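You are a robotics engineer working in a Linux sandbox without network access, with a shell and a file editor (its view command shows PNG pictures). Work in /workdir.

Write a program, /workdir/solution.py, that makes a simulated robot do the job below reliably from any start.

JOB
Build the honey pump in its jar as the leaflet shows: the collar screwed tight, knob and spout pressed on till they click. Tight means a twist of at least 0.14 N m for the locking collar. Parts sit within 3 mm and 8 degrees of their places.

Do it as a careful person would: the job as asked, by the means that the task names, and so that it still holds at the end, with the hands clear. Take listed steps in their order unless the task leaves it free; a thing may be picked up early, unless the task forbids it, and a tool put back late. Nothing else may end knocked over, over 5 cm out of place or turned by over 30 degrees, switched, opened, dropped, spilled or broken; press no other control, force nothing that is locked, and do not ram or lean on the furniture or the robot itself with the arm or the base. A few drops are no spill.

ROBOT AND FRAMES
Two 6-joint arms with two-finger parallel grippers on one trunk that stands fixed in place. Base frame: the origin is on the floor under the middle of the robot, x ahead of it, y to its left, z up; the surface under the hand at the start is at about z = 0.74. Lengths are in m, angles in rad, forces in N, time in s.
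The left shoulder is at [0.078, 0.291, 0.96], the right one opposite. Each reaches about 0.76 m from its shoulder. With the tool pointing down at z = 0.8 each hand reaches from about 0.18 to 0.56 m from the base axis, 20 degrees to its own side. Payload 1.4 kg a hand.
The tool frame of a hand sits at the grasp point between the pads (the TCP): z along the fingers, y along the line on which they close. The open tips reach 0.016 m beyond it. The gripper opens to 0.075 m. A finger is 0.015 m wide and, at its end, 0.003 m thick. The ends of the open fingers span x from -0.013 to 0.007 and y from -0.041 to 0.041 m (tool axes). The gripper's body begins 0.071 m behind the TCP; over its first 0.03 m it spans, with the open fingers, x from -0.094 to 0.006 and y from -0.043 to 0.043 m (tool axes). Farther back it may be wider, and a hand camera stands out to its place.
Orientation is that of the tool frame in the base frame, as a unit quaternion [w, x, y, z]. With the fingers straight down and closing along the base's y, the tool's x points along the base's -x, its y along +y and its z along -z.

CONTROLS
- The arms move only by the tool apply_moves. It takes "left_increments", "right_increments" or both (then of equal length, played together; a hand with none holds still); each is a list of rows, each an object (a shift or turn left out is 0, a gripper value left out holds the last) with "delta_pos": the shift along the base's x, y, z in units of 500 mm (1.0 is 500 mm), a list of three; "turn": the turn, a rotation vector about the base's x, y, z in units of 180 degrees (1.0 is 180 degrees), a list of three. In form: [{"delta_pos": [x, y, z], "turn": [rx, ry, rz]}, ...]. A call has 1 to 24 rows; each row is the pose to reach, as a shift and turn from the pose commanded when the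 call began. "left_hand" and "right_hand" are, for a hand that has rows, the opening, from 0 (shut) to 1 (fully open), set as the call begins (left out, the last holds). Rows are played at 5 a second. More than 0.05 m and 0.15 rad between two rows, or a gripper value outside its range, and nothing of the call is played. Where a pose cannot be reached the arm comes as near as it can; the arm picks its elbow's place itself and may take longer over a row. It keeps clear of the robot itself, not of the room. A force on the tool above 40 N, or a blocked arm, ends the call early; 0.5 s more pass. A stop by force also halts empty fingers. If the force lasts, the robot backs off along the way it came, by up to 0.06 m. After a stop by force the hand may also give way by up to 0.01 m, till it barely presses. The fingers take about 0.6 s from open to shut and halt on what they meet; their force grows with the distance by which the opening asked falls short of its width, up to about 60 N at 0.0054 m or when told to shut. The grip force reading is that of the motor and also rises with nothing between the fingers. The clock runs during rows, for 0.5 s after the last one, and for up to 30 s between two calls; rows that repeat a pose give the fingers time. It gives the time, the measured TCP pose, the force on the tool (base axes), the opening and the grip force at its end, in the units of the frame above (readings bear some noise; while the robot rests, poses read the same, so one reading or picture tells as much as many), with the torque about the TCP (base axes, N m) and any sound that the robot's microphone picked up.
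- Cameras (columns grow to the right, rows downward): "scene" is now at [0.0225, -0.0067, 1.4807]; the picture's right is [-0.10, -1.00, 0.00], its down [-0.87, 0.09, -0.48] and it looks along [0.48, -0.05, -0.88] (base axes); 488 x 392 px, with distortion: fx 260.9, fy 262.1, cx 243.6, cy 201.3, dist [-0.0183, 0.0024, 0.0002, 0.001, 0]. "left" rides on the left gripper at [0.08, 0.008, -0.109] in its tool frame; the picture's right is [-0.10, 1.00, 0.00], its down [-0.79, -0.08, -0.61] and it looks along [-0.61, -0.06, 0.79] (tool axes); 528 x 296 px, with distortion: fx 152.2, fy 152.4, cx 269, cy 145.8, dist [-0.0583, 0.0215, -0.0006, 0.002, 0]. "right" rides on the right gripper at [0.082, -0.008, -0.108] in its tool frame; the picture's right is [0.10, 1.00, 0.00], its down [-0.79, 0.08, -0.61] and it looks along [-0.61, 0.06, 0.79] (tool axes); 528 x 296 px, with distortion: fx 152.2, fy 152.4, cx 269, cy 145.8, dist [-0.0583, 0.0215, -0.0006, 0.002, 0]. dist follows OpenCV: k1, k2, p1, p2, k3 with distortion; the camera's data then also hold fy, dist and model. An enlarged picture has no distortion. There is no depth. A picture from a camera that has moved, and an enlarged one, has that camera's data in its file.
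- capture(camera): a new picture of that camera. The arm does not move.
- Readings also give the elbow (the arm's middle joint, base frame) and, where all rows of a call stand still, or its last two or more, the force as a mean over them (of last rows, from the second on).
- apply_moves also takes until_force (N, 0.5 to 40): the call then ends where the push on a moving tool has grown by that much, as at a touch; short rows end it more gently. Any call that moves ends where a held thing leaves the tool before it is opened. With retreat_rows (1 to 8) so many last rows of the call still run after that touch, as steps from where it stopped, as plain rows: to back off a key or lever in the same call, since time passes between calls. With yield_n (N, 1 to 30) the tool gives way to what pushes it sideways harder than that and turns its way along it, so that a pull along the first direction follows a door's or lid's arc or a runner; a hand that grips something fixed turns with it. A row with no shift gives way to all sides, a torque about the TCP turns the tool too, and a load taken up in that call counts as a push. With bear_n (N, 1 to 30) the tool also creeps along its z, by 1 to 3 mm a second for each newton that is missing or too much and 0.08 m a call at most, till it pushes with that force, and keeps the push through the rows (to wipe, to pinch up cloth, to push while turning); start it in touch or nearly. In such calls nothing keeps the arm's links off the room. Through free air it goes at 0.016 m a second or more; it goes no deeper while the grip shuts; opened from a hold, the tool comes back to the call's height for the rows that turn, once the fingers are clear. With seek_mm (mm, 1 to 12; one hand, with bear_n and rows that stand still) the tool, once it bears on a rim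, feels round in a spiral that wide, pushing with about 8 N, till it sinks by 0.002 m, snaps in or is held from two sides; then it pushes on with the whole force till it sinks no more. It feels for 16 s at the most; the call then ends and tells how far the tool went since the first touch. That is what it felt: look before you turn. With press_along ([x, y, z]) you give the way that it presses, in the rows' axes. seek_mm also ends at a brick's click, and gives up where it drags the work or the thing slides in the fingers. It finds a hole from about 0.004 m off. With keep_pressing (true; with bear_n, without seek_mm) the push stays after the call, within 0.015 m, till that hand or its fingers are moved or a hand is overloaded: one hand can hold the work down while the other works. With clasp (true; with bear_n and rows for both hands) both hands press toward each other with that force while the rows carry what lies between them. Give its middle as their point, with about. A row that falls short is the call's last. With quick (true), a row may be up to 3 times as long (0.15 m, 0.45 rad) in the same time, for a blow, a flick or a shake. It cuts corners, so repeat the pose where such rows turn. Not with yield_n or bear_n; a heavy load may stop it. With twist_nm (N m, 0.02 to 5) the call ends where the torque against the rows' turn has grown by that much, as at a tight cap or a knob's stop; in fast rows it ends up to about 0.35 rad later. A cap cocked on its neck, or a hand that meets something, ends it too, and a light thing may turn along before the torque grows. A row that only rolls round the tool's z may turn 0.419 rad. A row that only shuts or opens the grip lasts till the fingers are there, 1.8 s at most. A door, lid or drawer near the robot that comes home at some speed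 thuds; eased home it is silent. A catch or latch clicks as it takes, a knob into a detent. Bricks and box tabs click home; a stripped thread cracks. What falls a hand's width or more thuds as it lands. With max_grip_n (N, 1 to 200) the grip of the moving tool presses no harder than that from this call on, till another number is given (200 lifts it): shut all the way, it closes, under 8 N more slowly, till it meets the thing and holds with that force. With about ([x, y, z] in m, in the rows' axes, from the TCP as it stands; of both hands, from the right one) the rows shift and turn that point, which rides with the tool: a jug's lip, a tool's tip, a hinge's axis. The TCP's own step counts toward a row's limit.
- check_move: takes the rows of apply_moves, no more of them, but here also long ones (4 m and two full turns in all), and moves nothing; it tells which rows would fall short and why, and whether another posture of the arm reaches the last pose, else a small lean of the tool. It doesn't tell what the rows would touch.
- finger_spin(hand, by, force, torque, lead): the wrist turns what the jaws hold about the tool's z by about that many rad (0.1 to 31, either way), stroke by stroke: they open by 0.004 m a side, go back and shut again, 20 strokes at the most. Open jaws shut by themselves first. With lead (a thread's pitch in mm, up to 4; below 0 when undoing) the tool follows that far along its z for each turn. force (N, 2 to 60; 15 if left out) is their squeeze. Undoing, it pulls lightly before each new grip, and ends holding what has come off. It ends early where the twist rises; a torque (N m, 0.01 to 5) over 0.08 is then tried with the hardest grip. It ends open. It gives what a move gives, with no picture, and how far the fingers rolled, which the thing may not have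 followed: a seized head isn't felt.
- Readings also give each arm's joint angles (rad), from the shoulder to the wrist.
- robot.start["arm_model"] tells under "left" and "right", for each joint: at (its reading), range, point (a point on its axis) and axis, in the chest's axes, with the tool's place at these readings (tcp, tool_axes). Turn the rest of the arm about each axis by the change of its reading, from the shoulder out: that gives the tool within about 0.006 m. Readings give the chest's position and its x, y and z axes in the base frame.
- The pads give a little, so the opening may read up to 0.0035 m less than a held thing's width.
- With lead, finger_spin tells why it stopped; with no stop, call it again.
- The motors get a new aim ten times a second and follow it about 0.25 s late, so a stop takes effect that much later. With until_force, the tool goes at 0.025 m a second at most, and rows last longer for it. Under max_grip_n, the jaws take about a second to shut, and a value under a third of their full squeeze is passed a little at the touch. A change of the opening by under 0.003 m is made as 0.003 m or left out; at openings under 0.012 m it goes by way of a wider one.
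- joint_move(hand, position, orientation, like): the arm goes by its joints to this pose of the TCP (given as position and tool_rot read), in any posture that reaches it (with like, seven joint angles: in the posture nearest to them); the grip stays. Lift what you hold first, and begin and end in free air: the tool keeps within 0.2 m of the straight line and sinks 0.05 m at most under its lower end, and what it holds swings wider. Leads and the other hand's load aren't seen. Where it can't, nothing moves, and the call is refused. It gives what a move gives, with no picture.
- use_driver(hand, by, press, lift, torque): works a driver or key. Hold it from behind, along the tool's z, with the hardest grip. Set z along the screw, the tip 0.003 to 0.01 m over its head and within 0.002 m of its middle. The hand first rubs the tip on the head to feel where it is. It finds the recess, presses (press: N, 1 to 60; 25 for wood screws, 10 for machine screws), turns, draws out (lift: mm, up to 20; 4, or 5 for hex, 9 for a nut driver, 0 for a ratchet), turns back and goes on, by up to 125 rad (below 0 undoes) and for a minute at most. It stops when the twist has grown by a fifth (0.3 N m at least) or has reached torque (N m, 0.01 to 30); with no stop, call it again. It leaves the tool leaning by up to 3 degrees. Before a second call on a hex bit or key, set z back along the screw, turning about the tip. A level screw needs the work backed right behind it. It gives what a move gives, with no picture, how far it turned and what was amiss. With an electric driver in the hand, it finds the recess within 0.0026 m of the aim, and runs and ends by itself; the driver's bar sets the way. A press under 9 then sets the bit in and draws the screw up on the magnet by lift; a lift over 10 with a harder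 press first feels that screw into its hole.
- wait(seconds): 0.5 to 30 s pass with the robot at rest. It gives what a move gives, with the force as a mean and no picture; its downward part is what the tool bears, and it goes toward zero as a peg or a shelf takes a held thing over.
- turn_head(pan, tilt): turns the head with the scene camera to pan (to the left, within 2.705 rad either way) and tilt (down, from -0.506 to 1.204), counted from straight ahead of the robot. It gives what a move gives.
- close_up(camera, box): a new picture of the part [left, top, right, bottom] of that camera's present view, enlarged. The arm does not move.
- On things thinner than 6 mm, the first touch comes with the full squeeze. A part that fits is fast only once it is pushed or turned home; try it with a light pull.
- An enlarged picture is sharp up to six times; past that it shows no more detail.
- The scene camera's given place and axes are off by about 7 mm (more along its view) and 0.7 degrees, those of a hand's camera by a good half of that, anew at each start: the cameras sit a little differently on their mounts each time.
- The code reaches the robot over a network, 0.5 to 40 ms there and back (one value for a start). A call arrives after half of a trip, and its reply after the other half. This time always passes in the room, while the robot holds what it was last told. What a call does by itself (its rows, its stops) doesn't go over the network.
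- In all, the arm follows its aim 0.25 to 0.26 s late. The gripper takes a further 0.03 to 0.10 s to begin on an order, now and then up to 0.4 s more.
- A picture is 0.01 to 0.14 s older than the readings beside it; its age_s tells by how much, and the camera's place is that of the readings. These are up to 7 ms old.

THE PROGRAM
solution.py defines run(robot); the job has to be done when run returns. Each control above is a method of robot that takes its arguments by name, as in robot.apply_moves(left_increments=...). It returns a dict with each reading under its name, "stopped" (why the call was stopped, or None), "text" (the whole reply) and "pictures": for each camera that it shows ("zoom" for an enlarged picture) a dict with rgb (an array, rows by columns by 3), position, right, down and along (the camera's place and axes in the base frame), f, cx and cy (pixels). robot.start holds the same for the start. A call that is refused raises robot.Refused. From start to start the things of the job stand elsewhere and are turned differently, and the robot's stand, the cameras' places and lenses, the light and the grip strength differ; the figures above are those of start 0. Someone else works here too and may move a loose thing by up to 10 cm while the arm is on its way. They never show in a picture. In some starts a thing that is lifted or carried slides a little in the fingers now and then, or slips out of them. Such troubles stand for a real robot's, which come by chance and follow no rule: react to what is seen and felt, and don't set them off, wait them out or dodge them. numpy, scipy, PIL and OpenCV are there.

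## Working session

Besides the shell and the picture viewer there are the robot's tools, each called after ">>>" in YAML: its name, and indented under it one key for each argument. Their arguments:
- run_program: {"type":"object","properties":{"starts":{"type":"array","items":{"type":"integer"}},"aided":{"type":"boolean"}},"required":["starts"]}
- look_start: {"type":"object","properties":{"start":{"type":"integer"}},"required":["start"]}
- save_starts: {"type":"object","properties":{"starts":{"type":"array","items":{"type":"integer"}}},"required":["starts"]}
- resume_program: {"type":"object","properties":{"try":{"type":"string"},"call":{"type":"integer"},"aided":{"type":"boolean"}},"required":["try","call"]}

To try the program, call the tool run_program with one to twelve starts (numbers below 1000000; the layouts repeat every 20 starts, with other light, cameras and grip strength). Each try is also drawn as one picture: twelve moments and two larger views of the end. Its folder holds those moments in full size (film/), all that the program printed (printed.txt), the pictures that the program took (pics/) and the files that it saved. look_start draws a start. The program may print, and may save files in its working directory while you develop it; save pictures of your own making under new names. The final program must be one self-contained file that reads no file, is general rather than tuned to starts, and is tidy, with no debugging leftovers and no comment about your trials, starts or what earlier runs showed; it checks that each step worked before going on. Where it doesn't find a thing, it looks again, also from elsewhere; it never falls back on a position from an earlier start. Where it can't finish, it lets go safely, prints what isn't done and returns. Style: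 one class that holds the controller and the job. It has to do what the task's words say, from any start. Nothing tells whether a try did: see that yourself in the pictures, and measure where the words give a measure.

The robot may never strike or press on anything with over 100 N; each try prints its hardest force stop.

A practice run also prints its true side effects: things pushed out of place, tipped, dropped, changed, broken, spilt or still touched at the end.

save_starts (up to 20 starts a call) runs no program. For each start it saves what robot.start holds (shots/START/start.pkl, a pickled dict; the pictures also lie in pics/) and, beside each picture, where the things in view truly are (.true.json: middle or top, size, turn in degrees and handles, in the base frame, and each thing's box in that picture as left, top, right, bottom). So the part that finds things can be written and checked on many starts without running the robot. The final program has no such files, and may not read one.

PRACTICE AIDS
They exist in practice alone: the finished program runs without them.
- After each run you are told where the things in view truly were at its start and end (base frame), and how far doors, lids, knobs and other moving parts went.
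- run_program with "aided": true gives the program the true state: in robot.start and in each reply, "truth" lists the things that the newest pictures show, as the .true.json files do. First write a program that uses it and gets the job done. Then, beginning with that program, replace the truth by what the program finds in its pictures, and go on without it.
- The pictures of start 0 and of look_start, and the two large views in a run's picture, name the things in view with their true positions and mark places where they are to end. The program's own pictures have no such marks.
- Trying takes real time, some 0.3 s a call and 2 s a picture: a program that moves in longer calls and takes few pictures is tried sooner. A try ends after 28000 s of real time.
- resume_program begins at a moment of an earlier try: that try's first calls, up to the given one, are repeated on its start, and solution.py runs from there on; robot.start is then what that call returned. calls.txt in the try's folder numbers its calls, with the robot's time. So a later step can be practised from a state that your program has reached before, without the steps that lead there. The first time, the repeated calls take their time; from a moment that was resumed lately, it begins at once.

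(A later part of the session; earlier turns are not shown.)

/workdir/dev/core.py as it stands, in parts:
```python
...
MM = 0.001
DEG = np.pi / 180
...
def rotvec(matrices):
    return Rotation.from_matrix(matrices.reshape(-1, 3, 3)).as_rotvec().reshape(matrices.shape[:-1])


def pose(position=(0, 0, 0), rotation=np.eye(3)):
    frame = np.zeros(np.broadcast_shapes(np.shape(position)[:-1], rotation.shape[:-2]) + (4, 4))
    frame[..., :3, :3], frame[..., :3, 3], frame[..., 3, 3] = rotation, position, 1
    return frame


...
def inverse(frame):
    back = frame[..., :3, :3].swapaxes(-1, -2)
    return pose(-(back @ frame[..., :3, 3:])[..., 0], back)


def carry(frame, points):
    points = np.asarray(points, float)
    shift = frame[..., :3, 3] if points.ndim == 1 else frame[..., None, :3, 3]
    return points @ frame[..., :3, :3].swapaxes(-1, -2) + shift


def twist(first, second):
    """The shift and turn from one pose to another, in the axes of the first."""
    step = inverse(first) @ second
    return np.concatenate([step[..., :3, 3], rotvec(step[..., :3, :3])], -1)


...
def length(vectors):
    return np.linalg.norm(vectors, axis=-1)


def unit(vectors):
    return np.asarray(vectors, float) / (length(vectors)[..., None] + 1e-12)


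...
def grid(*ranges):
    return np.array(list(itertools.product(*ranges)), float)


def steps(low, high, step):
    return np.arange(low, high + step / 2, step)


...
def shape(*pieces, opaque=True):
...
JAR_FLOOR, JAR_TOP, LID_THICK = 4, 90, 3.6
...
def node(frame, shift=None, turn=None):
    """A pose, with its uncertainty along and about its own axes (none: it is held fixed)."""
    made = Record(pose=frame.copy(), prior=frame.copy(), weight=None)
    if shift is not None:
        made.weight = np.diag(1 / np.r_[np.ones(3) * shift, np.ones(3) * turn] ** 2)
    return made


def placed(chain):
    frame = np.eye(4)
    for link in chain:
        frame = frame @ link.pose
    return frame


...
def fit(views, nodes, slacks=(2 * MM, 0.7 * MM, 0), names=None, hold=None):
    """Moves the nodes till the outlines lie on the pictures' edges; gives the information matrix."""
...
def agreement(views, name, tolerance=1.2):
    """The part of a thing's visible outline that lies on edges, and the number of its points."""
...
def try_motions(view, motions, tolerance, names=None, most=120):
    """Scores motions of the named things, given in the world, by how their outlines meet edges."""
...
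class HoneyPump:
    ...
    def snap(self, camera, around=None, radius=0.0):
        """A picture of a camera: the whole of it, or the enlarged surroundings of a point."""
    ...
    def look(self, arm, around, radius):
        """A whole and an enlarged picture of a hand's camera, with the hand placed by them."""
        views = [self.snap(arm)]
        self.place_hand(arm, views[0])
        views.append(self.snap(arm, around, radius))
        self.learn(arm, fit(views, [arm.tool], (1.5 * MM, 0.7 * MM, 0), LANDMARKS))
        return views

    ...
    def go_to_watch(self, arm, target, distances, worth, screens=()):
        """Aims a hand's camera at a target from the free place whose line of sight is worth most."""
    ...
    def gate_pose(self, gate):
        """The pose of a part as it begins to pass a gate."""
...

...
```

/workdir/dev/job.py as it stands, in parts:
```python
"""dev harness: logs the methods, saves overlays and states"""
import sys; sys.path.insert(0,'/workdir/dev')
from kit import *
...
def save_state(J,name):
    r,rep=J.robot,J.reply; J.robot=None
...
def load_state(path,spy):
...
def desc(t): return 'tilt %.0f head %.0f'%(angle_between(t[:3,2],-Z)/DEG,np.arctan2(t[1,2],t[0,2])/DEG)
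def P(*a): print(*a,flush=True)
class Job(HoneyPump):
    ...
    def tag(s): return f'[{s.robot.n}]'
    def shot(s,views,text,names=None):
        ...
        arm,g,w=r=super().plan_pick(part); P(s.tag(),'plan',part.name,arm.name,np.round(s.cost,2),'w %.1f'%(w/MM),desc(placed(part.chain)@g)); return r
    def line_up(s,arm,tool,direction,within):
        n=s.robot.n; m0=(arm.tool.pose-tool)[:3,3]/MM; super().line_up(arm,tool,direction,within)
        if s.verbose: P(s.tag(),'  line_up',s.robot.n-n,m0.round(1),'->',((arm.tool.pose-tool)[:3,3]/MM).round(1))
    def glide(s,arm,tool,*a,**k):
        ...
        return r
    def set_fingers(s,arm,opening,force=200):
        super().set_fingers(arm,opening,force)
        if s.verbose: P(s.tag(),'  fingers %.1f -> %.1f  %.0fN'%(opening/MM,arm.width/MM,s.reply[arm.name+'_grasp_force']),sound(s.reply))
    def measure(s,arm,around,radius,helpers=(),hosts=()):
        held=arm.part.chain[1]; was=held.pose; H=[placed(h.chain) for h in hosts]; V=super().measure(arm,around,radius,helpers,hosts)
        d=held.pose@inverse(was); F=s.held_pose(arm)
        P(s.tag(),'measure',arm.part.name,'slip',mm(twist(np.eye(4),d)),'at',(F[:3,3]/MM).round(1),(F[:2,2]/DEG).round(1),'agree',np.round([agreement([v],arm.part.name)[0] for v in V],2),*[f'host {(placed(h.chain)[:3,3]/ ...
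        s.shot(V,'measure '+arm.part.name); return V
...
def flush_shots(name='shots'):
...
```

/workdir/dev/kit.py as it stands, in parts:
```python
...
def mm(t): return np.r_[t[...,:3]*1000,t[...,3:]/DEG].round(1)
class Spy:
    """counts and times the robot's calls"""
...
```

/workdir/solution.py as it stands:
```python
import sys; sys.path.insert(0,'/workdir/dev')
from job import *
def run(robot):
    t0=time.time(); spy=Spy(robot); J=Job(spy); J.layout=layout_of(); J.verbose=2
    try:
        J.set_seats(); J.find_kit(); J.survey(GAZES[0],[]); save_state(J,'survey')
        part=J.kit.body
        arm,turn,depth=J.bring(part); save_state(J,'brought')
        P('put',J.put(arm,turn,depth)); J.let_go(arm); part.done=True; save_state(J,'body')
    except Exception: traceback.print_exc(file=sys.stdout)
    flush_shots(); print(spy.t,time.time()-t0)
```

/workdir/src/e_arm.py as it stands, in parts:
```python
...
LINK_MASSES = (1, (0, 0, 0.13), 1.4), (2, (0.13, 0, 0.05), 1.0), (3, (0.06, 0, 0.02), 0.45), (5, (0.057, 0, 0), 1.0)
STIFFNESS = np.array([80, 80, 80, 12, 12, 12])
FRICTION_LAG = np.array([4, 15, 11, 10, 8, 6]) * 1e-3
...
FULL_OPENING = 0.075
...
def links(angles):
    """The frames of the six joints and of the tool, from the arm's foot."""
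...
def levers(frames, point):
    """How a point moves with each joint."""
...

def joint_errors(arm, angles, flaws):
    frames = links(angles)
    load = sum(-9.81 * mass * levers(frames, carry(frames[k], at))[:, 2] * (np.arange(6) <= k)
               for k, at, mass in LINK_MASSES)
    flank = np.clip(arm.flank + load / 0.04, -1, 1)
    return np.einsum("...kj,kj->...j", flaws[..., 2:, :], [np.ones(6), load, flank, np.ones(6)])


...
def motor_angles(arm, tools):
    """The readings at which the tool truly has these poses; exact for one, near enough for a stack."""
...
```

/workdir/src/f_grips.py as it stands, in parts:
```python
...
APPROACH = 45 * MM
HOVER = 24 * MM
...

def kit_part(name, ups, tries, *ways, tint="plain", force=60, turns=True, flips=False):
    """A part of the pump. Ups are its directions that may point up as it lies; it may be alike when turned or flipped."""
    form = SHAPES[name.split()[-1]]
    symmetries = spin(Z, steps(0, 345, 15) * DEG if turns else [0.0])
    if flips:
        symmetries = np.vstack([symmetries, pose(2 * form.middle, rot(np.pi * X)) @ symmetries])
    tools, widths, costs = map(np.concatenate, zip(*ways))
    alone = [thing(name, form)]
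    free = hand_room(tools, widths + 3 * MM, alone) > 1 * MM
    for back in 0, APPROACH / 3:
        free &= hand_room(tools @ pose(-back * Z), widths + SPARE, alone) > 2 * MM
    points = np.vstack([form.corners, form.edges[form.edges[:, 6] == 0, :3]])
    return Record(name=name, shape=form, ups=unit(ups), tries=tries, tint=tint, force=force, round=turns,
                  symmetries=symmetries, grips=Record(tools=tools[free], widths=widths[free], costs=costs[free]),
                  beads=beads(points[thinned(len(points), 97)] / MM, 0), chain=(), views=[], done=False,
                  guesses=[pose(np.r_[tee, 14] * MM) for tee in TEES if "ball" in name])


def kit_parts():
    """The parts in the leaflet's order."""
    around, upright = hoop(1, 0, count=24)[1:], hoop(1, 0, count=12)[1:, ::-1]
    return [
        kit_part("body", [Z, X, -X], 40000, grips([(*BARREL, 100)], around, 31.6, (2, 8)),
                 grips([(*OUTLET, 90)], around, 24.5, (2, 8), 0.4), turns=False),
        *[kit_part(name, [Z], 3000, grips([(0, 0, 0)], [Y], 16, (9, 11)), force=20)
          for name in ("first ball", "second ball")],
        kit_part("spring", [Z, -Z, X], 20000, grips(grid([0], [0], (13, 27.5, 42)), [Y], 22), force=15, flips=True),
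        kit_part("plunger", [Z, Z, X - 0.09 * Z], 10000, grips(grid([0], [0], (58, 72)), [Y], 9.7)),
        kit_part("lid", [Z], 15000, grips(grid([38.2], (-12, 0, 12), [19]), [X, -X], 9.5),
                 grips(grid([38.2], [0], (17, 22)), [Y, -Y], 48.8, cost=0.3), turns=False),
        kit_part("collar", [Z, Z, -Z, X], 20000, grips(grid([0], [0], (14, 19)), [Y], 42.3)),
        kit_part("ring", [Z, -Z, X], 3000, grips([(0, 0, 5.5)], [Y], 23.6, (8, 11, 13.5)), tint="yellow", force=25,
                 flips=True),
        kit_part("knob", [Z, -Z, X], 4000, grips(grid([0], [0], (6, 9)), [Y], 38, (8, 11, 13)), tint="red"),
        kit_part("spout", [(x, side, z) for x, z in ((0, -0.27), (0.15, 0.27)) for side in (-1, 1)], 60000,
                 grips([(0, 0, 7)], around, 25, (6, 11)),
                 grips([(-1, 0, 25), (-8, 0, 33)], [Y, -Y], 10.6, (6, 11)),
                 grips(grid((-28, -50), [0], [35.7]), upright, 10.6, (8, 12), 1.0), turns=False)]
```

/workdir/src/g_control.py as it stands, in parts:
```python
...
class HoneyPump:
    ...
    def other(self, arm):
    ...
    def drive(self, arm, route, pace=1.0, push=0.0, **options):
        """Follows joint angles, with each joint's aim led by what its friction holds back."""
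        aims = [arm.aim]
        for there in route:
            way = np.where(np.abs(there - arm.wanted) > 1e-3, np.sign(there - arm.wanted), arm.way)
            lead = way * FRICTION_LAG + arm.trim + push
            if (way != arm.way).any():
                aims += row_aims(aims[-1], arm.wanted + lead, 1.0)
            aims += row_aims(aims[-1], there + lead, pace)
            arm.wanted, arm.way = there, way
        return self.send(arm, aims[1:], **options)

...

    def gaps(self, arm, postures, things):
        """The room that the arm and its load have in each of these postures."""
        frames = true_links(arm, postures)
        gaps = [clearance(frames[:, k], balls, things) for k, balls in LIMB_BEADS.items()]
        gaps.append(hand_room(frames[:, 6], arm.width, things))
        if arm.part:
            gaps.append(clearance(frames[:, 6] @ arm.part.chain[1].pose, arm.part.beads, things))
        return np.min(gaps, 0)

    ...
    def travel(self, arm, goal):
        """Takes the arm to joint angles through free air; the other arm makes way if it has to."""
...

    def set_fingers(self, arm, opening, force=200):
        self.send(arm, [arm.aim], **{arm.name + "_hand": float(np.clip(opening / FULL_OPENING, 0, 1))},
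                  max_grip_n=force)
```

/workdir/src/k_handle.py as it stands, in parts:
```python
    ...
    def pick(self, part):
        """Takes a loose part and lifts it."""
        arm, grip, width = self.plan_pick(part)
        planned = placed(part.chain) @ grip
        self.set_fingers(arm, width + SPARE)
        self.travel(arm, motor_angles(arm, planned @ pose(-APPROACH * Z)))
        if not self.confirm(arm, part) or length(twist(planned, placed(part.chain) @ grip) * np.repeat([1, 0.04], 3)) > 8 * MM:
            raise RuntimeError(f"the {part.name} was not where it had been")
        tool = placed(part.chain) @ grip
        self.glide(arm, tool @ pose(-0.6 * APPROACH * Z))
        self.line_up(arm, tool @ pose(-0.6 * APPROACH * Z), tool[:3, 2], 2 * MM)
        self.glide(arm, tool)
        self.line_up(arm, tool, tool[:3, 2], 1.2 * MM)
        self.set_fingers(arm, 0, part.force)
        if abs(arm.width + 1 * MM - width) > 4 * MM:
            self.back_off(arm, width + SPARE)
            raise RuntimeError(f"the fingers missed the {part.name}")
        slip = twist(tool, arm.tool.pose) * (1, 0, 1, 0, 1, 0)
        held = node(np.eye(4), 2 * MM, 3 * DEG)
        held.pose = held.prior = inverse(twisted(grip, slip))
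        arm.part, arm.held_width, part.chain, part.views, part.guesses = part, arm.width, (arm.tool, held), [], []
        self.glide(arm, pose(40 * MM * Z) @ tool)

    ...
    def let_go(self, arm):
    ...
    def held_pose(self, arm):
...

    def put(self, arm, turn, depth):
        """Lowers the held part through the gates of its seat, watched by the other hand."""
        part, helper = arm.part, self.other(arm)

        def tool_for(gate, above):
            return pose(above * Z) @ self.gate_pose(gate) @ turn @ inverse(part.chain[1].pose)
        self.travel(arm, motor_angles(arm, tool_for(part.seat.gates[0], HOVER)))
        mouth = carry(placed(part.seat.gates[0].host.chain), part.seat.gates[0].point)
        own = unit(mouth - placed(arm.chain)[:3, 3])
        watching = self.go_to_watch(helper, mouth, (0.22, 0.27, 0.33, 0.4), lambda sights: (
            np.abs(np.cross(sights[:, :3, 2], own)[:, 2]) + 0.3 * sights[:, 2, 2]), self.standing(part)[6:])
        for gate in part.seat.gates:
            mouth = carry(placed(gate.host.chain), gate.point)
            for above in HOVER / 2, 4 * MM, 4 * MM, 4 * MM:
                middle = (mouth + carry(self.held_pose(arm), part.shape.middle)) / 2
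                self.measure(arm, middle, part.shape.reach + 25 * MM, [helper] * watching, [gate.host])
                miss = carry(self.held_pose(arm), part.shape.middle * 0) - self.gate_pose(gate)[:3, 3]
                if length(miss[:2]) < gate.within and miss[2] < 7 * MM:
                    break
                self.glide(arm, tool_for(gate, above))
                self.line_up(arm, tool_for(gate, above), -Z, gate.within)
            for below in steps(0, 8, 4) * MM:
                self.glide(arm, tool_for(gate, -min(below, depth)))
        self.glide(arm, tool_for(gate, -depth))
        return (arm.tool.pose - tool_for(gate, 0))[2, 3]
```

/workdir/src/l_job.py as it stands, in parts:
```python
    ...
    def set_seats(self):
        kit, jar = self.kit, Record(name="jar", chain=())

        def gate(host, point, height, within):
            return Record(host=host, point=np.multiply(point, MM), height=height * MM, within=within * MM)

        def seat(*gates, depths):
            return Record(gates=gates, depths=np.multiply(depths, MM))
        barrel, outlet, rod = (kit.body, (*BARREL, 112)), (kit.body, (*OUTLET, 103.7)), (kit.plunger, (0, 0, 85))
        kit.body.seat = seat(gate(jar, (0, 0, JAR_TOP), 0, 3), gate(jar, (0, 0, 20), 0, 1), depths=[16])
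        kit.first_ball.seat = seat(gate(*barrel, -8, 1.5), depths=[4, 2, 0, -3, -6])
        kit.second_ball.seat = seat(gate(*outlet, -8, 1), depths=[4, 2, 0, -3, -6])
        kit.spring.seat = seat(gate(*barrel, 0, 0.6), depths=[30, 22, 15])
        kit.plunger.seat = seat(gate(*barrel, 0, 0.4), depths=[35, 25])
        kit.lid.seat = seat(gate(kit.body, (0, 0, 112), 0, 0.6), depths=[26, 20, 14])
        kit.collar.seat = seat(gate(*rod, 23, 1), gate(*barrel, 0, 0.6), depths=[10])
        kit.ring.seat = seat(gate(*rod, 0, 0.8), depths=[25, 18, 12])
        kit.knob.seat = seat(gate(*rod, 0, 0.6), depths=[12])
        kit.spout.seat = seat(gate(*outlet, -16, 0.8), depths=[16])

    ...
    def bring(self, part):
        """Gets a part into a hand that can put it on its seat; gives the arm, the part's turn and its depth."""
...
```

>>> run_program:
  starts: [3]

```text
start 3: the program ran to its end; ended at 180 s after 145 calls; force stops 0; side effects: none; picture: runs/023_start3/film.png
truly, at the start (base frame, m): pump body middle [0.421, 0.097, 0.81], turned -10.0 degrees; valve ball middle [0.29, 0.12, 0.768], turned -90.0 degrees; valve ball middle [0.29, 0.03, 0.768], turned -90.0 degrees; pump spring middle [0.538, 0.128, 0.767], turned -32.0 degrees; pump plunger middle [0.451, 0.179, 0.796], turned -64.0 degrees; jar lid middle [0.492, -0.3, 0.768], turned 6.0 degrees; portion ring middle [0.336, -0.082, 0.759], turned -25.0 degrees; locking collar middle [0.228, -0.26, 0.761], turned -5.0 degrees; pump knob middle [0.367, -0.341, 0.766], turned 110.0 degrees; pump spout middle [0.238, -0.356, 0.752], turned -119.0 degrees; honey jar middle [0.415, -0.085, 0.799], turned -90.0 degrees; pump board middle [0.385, -0.085, 0.77], turned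 -90.0 degrees; green staff t-shirt middle [0.4, -0.505, 0.784], its own corners (two of the hem, then the upper outer ends) [[0.304, -0.523, 0.742], [0.415, -0.489, 0.741], [0.306, -0.603, 0.749], [0.324, -0.443, 0.741]], the middle of its top edge [0.506, -0.535, 0.746], 12% lying open
truly, at the end (base frame, m): pump body middle [0.414, -0.085, 0.814], turned -90.0 degrees; valve ball middle [0.29, 0.12, 0.768], turned -90.0 degrees; valve ball middle [0.29, 0.03, 0.768], turned -90.0 degrees; pump spring middle [0.538, 0.128, 0.767], turned -32.0 degrees; pump plunger middle [0.451, 0.179, 0.796], turned -64.0 degrees; jar lid middle [0.492, -0.3, 0.768], turned 6.0 degrees; portion ring middle [0.336, -0.082, 0.759], turned -25.0 degrees; locking collar middle [0.228, -0.26, 0.761], turned -5.0 degrees; pump knob middle [0.367, -0.341, 0.766], turned 111.0 degrees; pump spout middle [0.238, -0.356, 0.752], turned -119.0 degrees; honey jar middle [0.415, -0.085, 0.799], turned -90.0 degrees; pump board middle [0.385, -0.085, 0.77], turned -90.0 degrees; pump leaflet middle [0.72, -0.209, 0.873], turned -80.0 degrees; green staff t-shirt middle [0.4, -0.505, 0.784], its own corners (two of the hem, then the upper outer ends) [[0.304, -0.523, 0.742], [0.415, -0.489, 0.741], [0.306, -0.603, 0.749], [0.324, -0.443, 0.741]], the middle of its top edge [0.506, -0.535, 0.746], 12% lying open
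e body slip [ 1.  -0.4  1.1 -0.2 -1.2  0.3] at [ -6.9 191.3  27.6] [ 1.9 -2. ] agree [0.7  0.76]
== state brought at call 43
[50] measure body slip [-0.2  0.2  0.5 -0.3  0.3 -1. ] at [  0.8  10.  101.2] [ 1.3 -3. ] agree [0.64 0.61 0.53]
[51]   glide [ -5.4   8.3 -20.2] F [2.2, -1.6, -3.6]  
[59]   line_up 8 [ -5.4   8.3 -20.2] -> [-2.1  1.8 -4.6]
[64] measure body slip [-0.   0.1  0.1  0.1  0.1  0.1] at [-3.8  2.4 96.8] [ 0.9 -0.7] agree [0.64 0.59 0.44]
[65]   glide [-1.9  2.1 -5. ] F [1.5, -1.7, -3.9]  
[68]   line_up 3 [-1.9  2.1 -5. ] -> [-1.1  2.6 -0.4]
[73] measure body slip [-0.1 -0.1 -0.1 -0.1  0.1 -0. ] at [-1.6  3.8 93.6] [ 0.4 -0.8] agree [0.65 0.6  0.4 ]
[74]   glide [-2.3  1.2 -3.6] F [-0.3, 0.9, -4.2]  
[74]   line_up 0 [-2.3  1.2 -3.6] -> [-2.3  1.2 -3.6]
[79] measure body slip [ 0.2  0.1 -0.4  0.1 -0.2  0.3] at [-3.1  2.4 90.8] [ 0.4 -0.5] agree [0.65 0.59 0.41]
[80]   glide [-2.2  1.8 -2.5] F [-0.3, 1.9, -5.3]  
[80]   line_up 0 [-2.2  1.8 -2.5] -> [-2.2  1.8 -2.5]
[81]   glide [-1.6  1.3  0.5] F [-0.8, -0.6, -4.9]  
[82]   glide [-1.9  1.6  1.4] F [1.0, -1.0, -3.7]  
[83]   glide [-2.2  2.3 -3. ] F [0.7, -1.5, -3.4]  
[88] measure body slip [-0.5 -0.   1.1  0.1  0.3  0.2] at [-3.9  2.7 77.9] [ 0.7 -0.9] agree [0.62 0.66 0.46]
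[89]   glide [-2.8  1.4 -0.1] F [-0.9, -0.9, -2.9]  
[97]   line_up 8 [-2.8  1.4 -0.1] -> [-1.3  2.5 -2. ]
[102] measure body slip [ 0.4  0.2 -0.6  0.3  0.2  0.4] at [-0.4  4.7 30.4] [ 0.4 -0.6] agree [0.62 0.57 0.65]
[103]   glide [-0.3  4.5 -2.7] F [1.5, -0.5, -4.4]  
[111]   line_up 8 [-0.3  4.5 -2.7] -> [-3.8  3.5 -4.7]
[116] measure body slip [ 0.2 -0.   0.4 -0.1 -0.   0. ] at [-5.4  4.5 18.6] [ 0.8 -0.9] agree [0.58 0.51 0.69]
[117]   glide [-2.5  4.  -4.9] F [-1.2, -0.2, -3.4]  
[125]   line_up 8 [-2.5  4.  -4.9] -> [-2.1  2.7 -3.5]
[130] measure body slip [-0.   0.  -1.1  0.1 -0.3 -0.1] at [-3.6  4.1 21.5] [ 0.6 -0.5] agree [0.59 0.52 0.68]
[131]   glide [-2.8  3.2 -2.1] F [-0.6, 0.2, -3.8]  
[139]   line_up 8 [-2.8  3.2 -2.1] -> [-2.   2.  -2.5]
[140]   glide [-2.8  2.9 -1.9] F [-0.2, -0.1, -3.9]  
[141]   glide [-2.2  2.5 -0.3] F [-0.9, -0.9, -3.0]  
[142]   glide [-1.3  1.5 -0.1] F [1.5, -0.5, -4.2]  
[143]   glide [-0.8  1.1  0.9] F [0.2, 0.1, -1.5]  
put -0.015074699961399166
[144]   fingers 39.8 -> 39.6  0N 
[145]   glide [ 4.4 -7.3 15.8] F [0.9, -2.6, 0.6]  
== state body at call 145
{'joint_move': [2, 3.1], 'capture': [24, 12.6], 'close_up': [42, 20.3], 'apply_moves': [77, 147.0]} 226.42007565498352
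```

```bash
cd /workdir && head -22 runs/023_start3/printed.txt
```

```text
[27] survey body 0.68 0.9/0 | firs 0.30  | seco 0.18  | spri 0.46 1.9/0 | plun 0.57 1.0/0 | lid 1.01 0.5/0 | coll 0.58 1.5/2 | ring 1.82 0.5/0 | knob 0.56 7.3/177 | spou 0.38 1.3/0
== state survey at call 27
[30] confirm body left 0.31 0.6/0 [-0.2  0.2  0.   0.   0.   0.1]
[30] plan body left [1.61 0.5 ] w 31.6 tilt 30 head 5
[31]   fingers 45.6 -> 46.0  0N 
[34] confirm body left 0.24 0.7/0 [ 0. -0. -0. -0. -0.  0.]
[35]   glide [ 0.  -1.8  1.2] F [-0.1, -0.2, 0.1]  
[35]   line_up 0 [ 0.  -1.8  1.2] -> [ 0.  -1.8  1.2]
[36]   glide [-1.1  1.6 -1.2] F [0.3, 0.1, 0.9]  
[38]   line_up 2 [-1.1  1.6 -1.2] -> [-0.8 -0.3 -0.8]
[39]   fingers 0.0 -> 30.8  60N 
[40]   glide [ -9.5   5.1 -10.7] F [1.1, -0.6, -4.6]  
[43] measure body slip [ 1.  -0.4  1.1 -0.2 -1.2  0.3] at [ -6.9 191.3  27.6] [ 1.9 -2. ] agree [0.7  0.76]
== state brought at call 43
[50] measure body slip [-0.2  0.2  0.5 -0.3  0.3 -1. ] at [  0.8  10.  101.2] [ 1.3 -3. ] agree [0.64 0.61 0.53]
[51]   glide [ -5.4   8.3 -20.2] F [2.2, -1.6, -3.6]  
[59]   line_up 8 [ -5.4   8.3 -20.2] -> [-2.1  1.8 -4.6]
[64] measure body slip [-0.   0.1  0.1  0.1  0.1  0.1] at [-3.8  2.4 96.8] [ 0.9 -0.7] agree [0.64 0.59 0.44]
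[65]   glide [-1.9  2.1 -5. ] F [1.5, -1.7, -3.9]  
[68]   line_up 3 [-1.9  2.1 -5. ] -> [-1.1  2.6 -0.4]
[73] measure body slip [-0.1 -0.1 -0.1 -0.1  0.1 -0. ] at [-1.6  3.8 93.6] [ 0.4 -0.8] agree [0.65 0.6  0.4 ]
[74]   glide [-2.3  1.2 -3.6] F [-0.3, 0.9, -4.2]  
```

View /workdir/runs/023_start3/shots0.png

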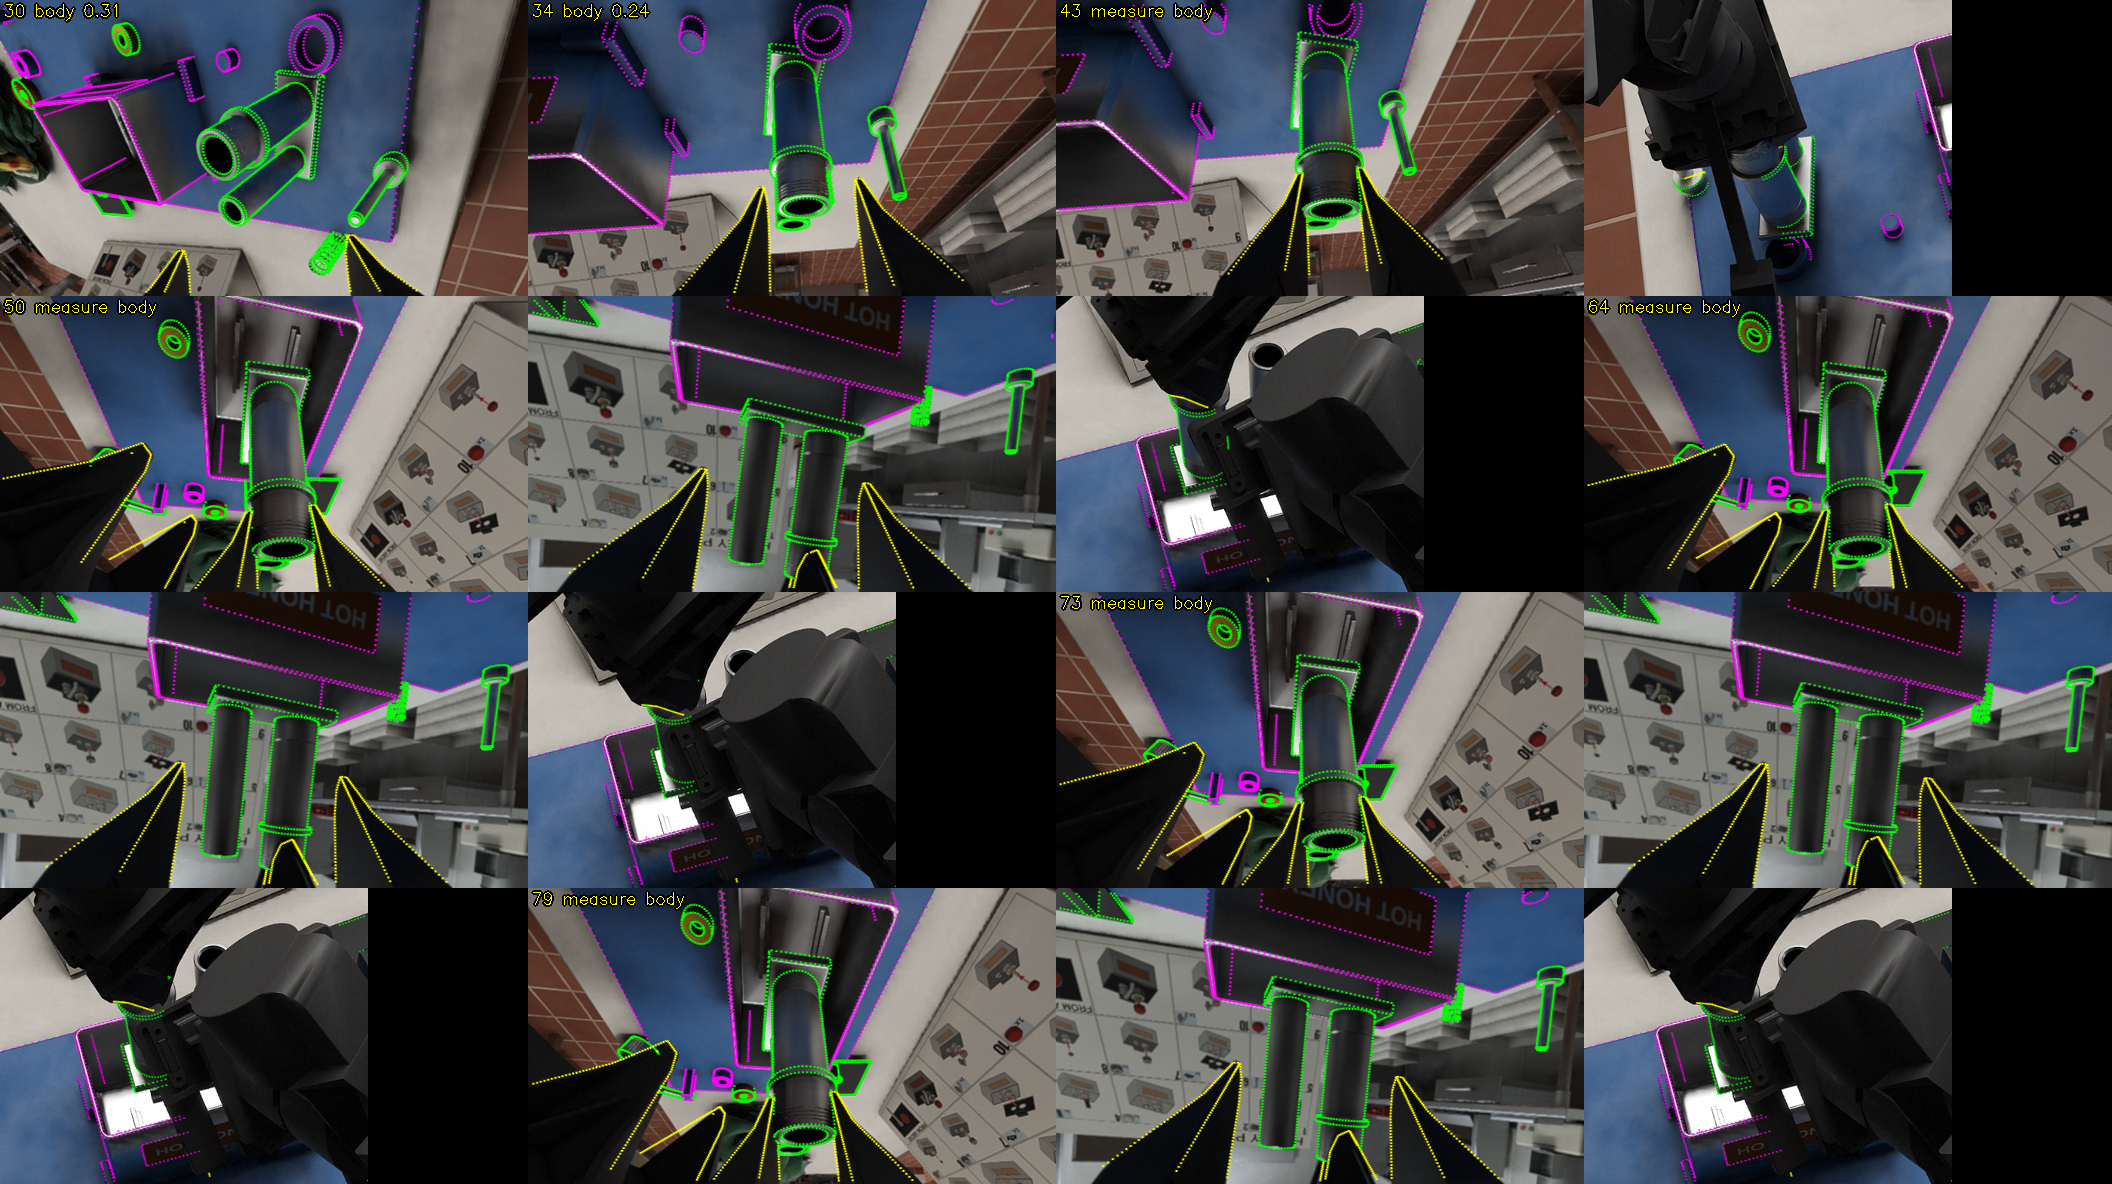

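```bash
cd /workdir; for d in runs/018_start* runs/022_*; do echo $d $(stat -c %y $d/solution.py | cut -c12-19) $(stat -c %y $d/pics/$(ls $d/pics | head -1) | cut -c12-19) $(stat -c %y $d/views.png | cut -c12-19) $(stat -c %y $d/film.png | cut -c12-19); done; sed -n 30,48p runs/023_start3/calls.txt | cut -c1-200
```

```text
runs/018_start0 21:45:43 00:00:00 21:46:08 00:00:00
runs/018_start1 21:45:59 00:00:00 21:46:24 00:00:00
runs/018_start2 21:45:45 00:00:00 21:46:11 00:00:00
runs/018_start3 21:45:59 00:00:00 21:46:25 00:00:00
runs/018_start4 21:46:00 00:00:00 21:46:31 00:00:00
runs/018_start5 21:46:13 00:00:00 21:46:38 00:00:00
runs/018_start6 21:45:45 00:00:00 21:46:11 00:00:00
runs/018_start7 21:46:13 00:00:00 21:46:37 00:00:00
runs/018_start8 21:46:00 00:00:00 21:46:31 00:00:00
runs/018_start9 21:45:45 00:00:00 21:46:17 00:00:00
runs/022_start3 22:19:59 00:00:00 22:20:41 00:00:00
runs/022_start5 22:19:58 00:00:00 22:20:44 00:00:00
30 51.2 s close_up
31 57.4 s apply_moves
32 60.0 s apply_moves
33 60.0 s capture
34 60.1 s close_up
35 62.4 s apply_moves
36 63.8 s apply_moves
37 65.5 s apply_moves
38 67.2 s apply_moves
39 68.7 s apply_moves
40 71.0 s apply_moves
41 71.0 s capture
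42 71.1 s close_up
43 71.2 s close_up
44 76.0 s apply_moves
45 80.3 s apply_moves
46 80.3 s capture
47 80.4 s close_up
48 80.6 s capture
```

```bash
cd /workdir && python3 - <<'EOF'
p='src/e_arm.py'; s=open(p).read()
s=s.replace('''    load = sum(-9.81 * mass * levers(frames, carry(frames[k], at))[:, 2] * (np.arange(6) <= k)
               for k, at, mass in LINK_MASSES)
''','''    load = torques(angles, -burden(arm) * Z)
    for k, at, mass in LINK_MASSES:
        load -= 9.81 * mass * levers(frames, carry(frames[k], at))[:, 2] * (np.arange(6) <= k)
''')
s=s.replace('''def joint_errors(''','''def torques(angles, force):
    """What a force on the tool does to each joint."""
    frames = links(angles)
    return levers(frames, frames[6, :3, 3]) @ force


def burden(arm):
    return arm.part.weight if arm.part else 0.0


def joint_errors(''')
open(p,'w').write(s)

p='src/f_grips.py'; s=open(p).read()
s=s.replace('tint="plain", force=60,','tint="plain", force=60, weight=0.0,').replace('force=force, round=turns,','force=force, weight=weight,\n                  round=turns,')
s=s.replace('(2, 8), 0.4), turns=False)','(2, 8), 0.4), weight=3.8, turns=False)')
open(p,'w').write(s)

p='src/g_control.py'; s=open(p).read()
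s=s.replace('''        """Follows joint angles, with each joint's aim led by what its friction holds back."""''','''        """Follows joint angles, with each joint's aim led by what friction, the load and a push (N) hold back."""''')
s=s.replace("lead = way * FRICTION_LAG + arm.trim + push","lead = way * FRICTION_LAG + arm.trim + torques(there, burden(arm) * Z + push) / STIFFNESS")
a=s.index('    def line_up('); b=s.index('    def gaps(')
s=s[:a]+'''    def line_up(self, arm, tool, direction, within, point=(0, 0, 0)):
        """Brings a point of the tool to its place by short runs in a direction, since joints stick on small steps."""
        for run in range(8):
            miss = carry(arm.tool.pose, point) - carry(tool, point)
            if length(np.cross(miss, direction)) < within and length(miss) < 2 * MM + within:
                return
            goal, start = (motor_angles(arm, pose(-back * direction) @ tool) for back in (0, 8 * MM))
            if np.abs(goal - arm.wanted).max() < 0.002:
                arm.trim = np.clip(arm.trim + 0.6 * (goal - arm.angles), -0.03, 0.03)
            way = np.where(goal > start, 1, -1)
            self.drive(arm, [start - 0.6 * way * FRICTION_LAG, *np.linspace(start, goal, 4)[1:]], 0.6)

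'''+s[b:]
a=s.index('    def set_fingers(')
s=s[:a]+'''    def set_fingers(self, arm, opening, force=200):
        opening = float(np.clip(opening / FULL_OPENING, 0, 1))
        self.drive(arm, [arm.wanted], max_grip_n=force, **{arm.name + "_hand": opening})
'''
open(p,'w').write(s)

p='src/k_handle.py'; s=open(p).read()
a=s.index('    def put(')
s=s[:a]+'''    def attend(self, arm, point):
        """Sends the free hand to watch a point from across the line of sight of this arm's camera."""
        helper, own = self.other(arm), unit(point - placed(arm.chain)[:3, 3])

        def worth(sights):
            return np.abs(np.cross(sights[:, :3, 2], own)[:, 2]) + 0.3 * sights[:, 2, 2]
        return [helper] * self.go_to_watch(helper, point, (0.24, 0.28, 0.33, 0.4), worth)

    def tool_over(self, arm, gate, turn, height):
        """The tool's pose with the held part so high over a gate."""
        return pose(height * Z) @ self.gate_pose(gate) @ turn @ inverse(arm.part.chain[1].pose)

    def offset(self, arm, gate, turn):
        """How far the held part is from entering a gate."""
        mouth = carry(placed(gate.host.chain), gate.point)
        return carry(arm.tool.pose @ inverse(self.tool_over(arm, gate, turn, 0)), mouth) - mouth

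    def align(self, arm, gate, turn, helpers):
        """Brings the held part to just over a gate."""
        part = arm.part
        for _ in range(4):
            mouth = carry(placed(gate.host.chain), gate.point)
            middle = (mouth + carry(self.held_pose(arm), part.shape.middle)) / 2
            self.measure(arm, middle, 0.8 * part.shape.reach + 25 * MM, helpers, [gate.host])
            miss, tool = self.offset(arm, gate, turn), self.tool_over(arm, gate, turn, 5 * MM)
            if length(miss[:2]) < 1.2 * gate.within and miss[2] < 9 * MM:
                return
            if miss[2] > 12 * MM:
                self.glide(arm, tool)
            point = carry(inverse(self.tool_over(arm, gate, turn, 0)), carry(placed(gate.host.chain), gate.point))
            self.line_up(arm, tool, -Z, gate.within, point)
            if gate.within > 1.2 * MM:
                return

    def put(self, arm, turn, depth):
        """Lowers the held part through the gates of its seat, watched by the other hand."""
        gates = arm.part.seat.gates
        self.travel(arm, motor_angles(arm, self.tool_over(arm, gates[0], turn, HOVER)))
        helpers = self.attend(arm, carry(placed(gates[0].host.chain), gates[0].point))
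        for gate in gates:
            for _ in range(4):
                self.align(arm, gate, turn, helpers)
                below = min(depth, 9 * MM)
                self.glide(arm, self.tool_over(arm, gate, turn, -below), 0.06)
                if self.offset(arm, gate, turn)[2] < 5.5 * MM - below:
                    break
                self.glide(arm, self.tool_over(arm, gate, turn, 12 * MM))
            else:
                raise RuntimeError(f"the {arm.part.name} did not go in")
        if depth > below:
            self.glide(arm, self.tool_over(arm, gate, turn, -depth), 0.15)
        return helpers

    def watch(self, part, hands, heights=(0,)):
        """Places a part that has been put in, which may be at several heights, by the cameras where they are."""
        link = node(placed(part.chain), 2 * MM, 3 * DEG)
        part.chain = link,
        around, radius = carry(link.pose, part.shape.middle), part.shape.reach + 25 * MM
        views = [self.look(hand, around, radius)[1] for hand in hands] + [self.snap(self.scene, around, radius)]
        shifts = pose(grid(*[steps(-3, 3, 1)] * 2, heights) * MM)
        scores = sum(try_motions(view, shifts, 1.5, [part.name]) for view in views)
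        link.pose = link.prior = shifts[scores.argmax()] @ link.pose
        fit(views, [link], np.array([1.5, 1, 0.6, 0]) * MM, [part.name])
        return views
'''
s=s.replace('''        self.glide(arm, tool @ pose(-0.6 * APPROACH * Z))
        self.line_up(arm, tool @ pose(-0.6 * APPROACH * Z), tool[:3, 2], 2 * MM)
''','''        self.glide(arm, tool @ pose(-0.6 * APPROACH * Z))
        self.line_up(arm, tool @ pose(-0.6 * APPROACH * Z), tool[:3, 2], 2.5 * MM)
''')
open(p,'w').write(s)
p='src/l_job.py'; s=open(p).read()
s=s.replace("gate(jar, (0, 0, JAR_TOP), 0, 3), gate(jar, (0, 0, 20), 0, 1), depths=[16]","gate(jar, (0, 0, JAR_TOP), 0, 6), gate(jar, (0, 0, 18), 0, 1.5), depths=[16]")
open(p,'w').write(s)

p='dev/job.py'; s=open(p).read()
s=s.replace('''    def line_up(s,arm,tool,direction,within):
        n=s.robot.n; m0=(arm.tool.pose-tool)[:3,3]/MM; super().line_up(arm,tool,direction,within)
        if s.verbose: P(s.tag(),'  line_up',s.robot.n-n,m0.round(1),'->',((arm.tool.pose-tool)[:3,3]/MM).round(1))''','''    def line_up(s,arm,tool,direction,within,point=(0,0,0)):
        e=lambda: ((carry(arm.tool.pose,point)-carry(tool,point))/MM).round(1)
        n=s.robot.n; m0=e(); super().line_up(arm,tool,direction,within,point)
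        if s.verbose and s.robot.n>n: P(s.tag(),'  line_up',s.robot.n-n,m0,'->',e())
    def watch(s,part,hands,*a):
        V=super().watch(part,hands,*a); F=placed(part.chain)
        P(s.tag(),'watch',part.name,(F[:3,3]/MM).round(1),(rotvec(F[:3,:3])/DEG).round(1) if not part.round else (F[:2,2]/DEG).round(1),np.round([agreement([v],part.name)[0] for v in V],2)); s.shot(V,'watch '+part.name); return V''')
s=s.replace("was=held.pose; H=","was=held.pose; F0=s.held_pose(arm); H=").replace("'slip',mm(twist(np.eye(4),d)),'at',","'slip',mm(twist(np.eye(4),d)),'moved',((F-F0)[:3,3]/MM).round(1),'at',")
s+='''
def resume(robot,path):
    spy=Spy(robot); J=load_state('/workdir/runs/'+path+'.pkl',spy)
    fresh=Job.__new__(Job); fresh.parts=kit_parts()
    for p,q in zip(J.parts,fresh.parts):
        for k,v in vars(q).items():
            if k not in('chain','views','done','guesses'): setattr(p,k,v)
    J.set_seats(); J.reply=robot.start; return spy,J
'''
open(p,'w').write(s)
EOF
python3 build.py
cat > solution.py <<'EOF'
import sys; sys.path.insert(0,'/workdir/dev')
from job import *
def run(robot):
    t0=time.time(); spy,J=resume(robot,'023_start3/survey'); J.verbose=2
    try:
        for part in J.parts[:5]:
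            arm,turn,depth=J.bring(part); P('turn',desc(J.tool_over(arm,part.seat.gates[0],turn,0)),depth)
            helpers=J.put(arm,turn,depth); P('offset',J.offset(arm,part.seat.gates[-1],turn)/MM); J.let_go(arm); part.done=True
            if part.name in('body','plunger'): J.watch(part,[arm]+helpers,steps(-30,20,1) if part.round else [0])
            else:
                J.shot([J.look(h,np.array([0,0,.11]),.06)[1] for h in [arm]+helpers]+[J.snap(J.scene,(0,0,.11),.06)],'after'); part.chain=()
            save_state(J,part.name.replace(' ','_'))
    except Exception: traceback.print_exc(file=sys.stdout)
    flush_shots(); print(spy.t,time.time()-t0)
EOF
```

```text
1626 lines; longest 127
```

>>> resume_program:
  try: "023_start3"
  call: 27

```text
start 3: the program ran to its end; ended at 89 s after 48 calls; force stops 0; side effects: none; picture: runs/024_start3/film.png
truly, at the start (base frame, m): pump body middle [0.421, 0.097, 0.81], turned -10.0 degrees; valve ball middle [0.29, 0.12, 0.768], turned -90.0 degrees; valve ball middle [0.29, 0.03, 0.768], turned -90.0 degrees; pump spring middle [0.538, 0.128, 0.767], turned -32.0 degrees; pump plunger middle [0.451, 0.179, 0.796], turned -64.0 degrees; jar lid middle [0.492, -0.3, 0.768], turned 6.0 degrees; portion ring middle [0.336, -0.082, 0.759], turned -25.0 degrees; locking collar middle [0.228, -0.26, 0.761], turned -5.0 degrees; pump knob middle [0.367, -0.341, 0.766], turned 110.0 degrees; pump spout middle [0.238, -0.356, 0.752], turned -119.0 degrees; honey jar middle [0.415, -0.085, 0.799], turned -90.0 degrees; pump board middle [0.385, -0.085, 0.77], turned -90.0 degrees; green staff t-shirt middle [0.4, -0.505, 0.784], its own corners (two of the hem, then the upper outer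 ends) [[0.304, -0.523, 0.742], [0.415, -0.489, 0.741], [0.306, -0.603, 0.749], [0.324, -0.443, 0.741]], the middle of its top edge [0.506, -0.535, 0.746], 12% lying open
truly, at the end (base frame, m): pump body middle [0.415, -0.085, 0.814], turned -90.0 degrees; valve ball middle [0.29, 0.12, 0.768], turned -90.0 degrees; valve ball middle [0.29, 0.03, 0.768], turned -90.0 degrees; pump spring middle [0.538, 0.128, 0.767], turned -32.0 degrees; pump plunger middle [0.451, 0.179, 0.796], turned -64.0 degrees; jar lid middle [0.492, -0.3, 0.768], turned 6.0 degrees; portion ring middle [0.336, -0.082, 0.759], turned -25.0 degrees; locking collar middle [0.228, -0.26, 0.761], turned -5.0 degrees; pump knob middle [0.367, -0.341, 0.766], turned 110.0 degrees; pump spout middle [0.238, -0.356, 0.752], turned -119.0 degrees; pump board middle [0.385, -0.085, 0.77], turned -90.0 degrees; honey jar middle [0.415, -0.085, 0.799], turned -90.0 degrees; green staff t-shirt middle [0.4, -0.505, 0.784], its own corners (two of the hem, then the upper outer ends) [[0.304, -0.523, 0.742], [0.415, -0.489, 0.741], [0.306, -0.603, 0.749], [0.324, -0.443, 0.741]], the middle of its top edge [0.506, -0.535, 0.746], 12% lying open
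.3  0.8 81.1] [ 0.3 -0.1] agree [0.62 0.61 0.65]
[58]   glide [-0.5 -0.8 -0.7] F [0.1, 0.4, -3.8]  
[59]   line_up 1 [-1.5 -0.6 -0.7] -> [-0.9  0.5  0.5]
[60]   glide [-1.2  0.7 -0.2] F [-0.4, -0.2, -3.3]  
[61]   glide [-0.9  0.9  2.9] F [0.1, 0.5, 0.4]  
offset [ -0.484    0.9079 -13.15  ]
[62]   fingers 38.9 -> 38.9  0N 
[63]   glide [-0.3  0.1  0.8] F [1.1, 1.7, 0.6]  
[68] watch body [-0.3  0.6  4.5] [ 0.1 -0.   0.1] [0.67 0.57 0.74]
== state body at call 68
[71] confirm first ball left 0.59  [ -0.3  -0.2   1.3 117.9  78.9 -98.6]
[71] plan first ball left [4.48 1.48] w 16.0 tilt 30 head 65
[72]   fingers 30.0 -> 30.1  0N 
Traceback (most recent call last):
  File "solution.py", line 7, in run
    arm,turn,depth=J.bring(part); P('turn',desc(J.tool_over(arm,part.seat.gates[0],turn,0)),depth)
                   ~~~~~~~^^^^^^
  File "/workdir/dev/core.py", line 1612, in bring
    self.pick(part)
    ~~~~~~~~~^^^^^^
  File "/workdir/dev/core.py", line 1455, in pick
    self.travel(arm, motor_angles(arm, planned @ pose(-APPROACH * Z)))
    ~~~~~~~~~~~^^^^^^^^^^^^^^^^^^^^^^^^^^^^^^^^^^^^^^^^^^^^^^^^^^^^^^^
  File "/workdir/dev/core.py", line 1176, in travel
    if route is None or not self.drive(arm, route, 0.7 if arm.part else 1.0):
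                            ~~~~~~~~~~^^^^^^^^^^^^^^^^^^^^^^^^^^^^^^^^^^^^^^
  File "/workdir/dev/core.py", line 1106, in drive
    return self.send(arm, aims[1:], **options)
           ~~~~~~~~~^^^^^^^^^^^^^^^^^^^^^^^^^^
  File "/workdir/dev/core.py", line 1082, in send
    self.jump(arm, arm.angles)
    ~~~~~~~~~^^^^^^^^^^^^^^^^^
  File "/workdir/dev/core.py", line 1092, in jump
    self.take(self.robot.joint_move(hand=arm.name, position=tool[:3, 3].tolist(), orientation=turn.tolist(),
              ~~~~~~~~~~~~~~~~~~~~~^^^^^^^^^^^^^^^^^^^^^^^^^^^^^^^^^^^^^^^^^^^^^^^^^^^^^^^^^^^^^^^^^^^^^^^^^
  File "/workdir/dev/kit.py", line 23, in call
    t=time.time(); r=f(**kw); s.n+=1; e=s.t.setdefault(name,[0,0]); e[0]+=1; e[1]=round(e[1]+time.time()-t,1)
                     ~^^^^^^
Refused: it found no way there; nothing moved
{'apply_moves': [23, 43.6], 'capture': [10, 5.2], 'close_up': [14, 5.7]} 68.2536792755127
```

```bash
cd /workdir && head -20 runs/024_start3/printed.txt; tail -4 runs/024_start3/calls.txt; ls runs/024_start3
```

```text
[30] confirm body left 0.30 0.6/0 [-0.2  0.3  0.   0.   0.   0.1]
[30] plan body right [1.6  0.58] w 31.6 tilt 38 head 80
[31]   fingers 45.6 -> 46.0  0N 
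[34] confirm body right 0.30 0.6/0 [ 0.  -0.1  0.  -0.  -0.  -0. ]
[35]   glide [-0.5 -0.3  1. ] F [-1.3, -0.9, 0.1]  
[36]   glide [-0.4  0.5  1.7] F [-1.7, -0.8, 0.8]  
[38]   line_up 2 [-0.4  0.5  1.7] -> [-0.5 -0.4 -0.7]
[39]   fingers 0.0 -> 29.9  60N 
[40]   glide [-2.5 -2.6 -7.7] F [-1.3, -0.8, -5.2]  
[43] measure body slip [ 7.  -0.6 -7.8  0.7 -4.   1.6] moved [ 0.  -4.2  0.7] at [  1.7 171.2  31.6] [ 0.7 -2.5] agree [0.57 0.6 ]
turn tilt 34 head 1 0.016
[50] measure body slip [ 3.8  1.1 -4.4 -0.1 -2.2 -1.4] moved [-1.3  3.3  3.3] at [ -3.3   5.3 116.2] [-2.1  0.3] agree [0.68 0.56 0.67]
[51]   glide [-1.3  0.1 -1. ] F [0.9, 0.5, -2.9]  
[52]   glide [-0.1  0.1 -0.3] F [0.1, -0.4, -2.7]  
[57] measure body slip [ 0.2 -0.  -0.2  0.1  0.3  0.1] moved [-0.1  0.5  0.4] at [-0.3  0.8 81.1] [ 0.3 -0.1] agree [0.62 0.61 0.65]
[58]   glide [-0.5 -0.8 -0.7] F [0.1, 0.4, -3.8]  
[59]   line_up 1 [-1.5 -0.6 -0.7] -> [-0.9  0.5  0.5]
[60]   glide [-1.2  0.7 -0.2] F [-0.4, -0.2, -3.3]  
[61]   glide [-0.9  0.9  2.9] F [0.1, 0.5, 0.4]  
offset [ -0.484    0.9079 -13.15  ]
71 74.8 s close_up
72 77.7 s apply_moves
73 85.2 s apply_moves
74 89.2 s apply_moves
body.pkl
calls.txt
film
film.png
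pics
printed.txt
shots0.png
solution.py
```

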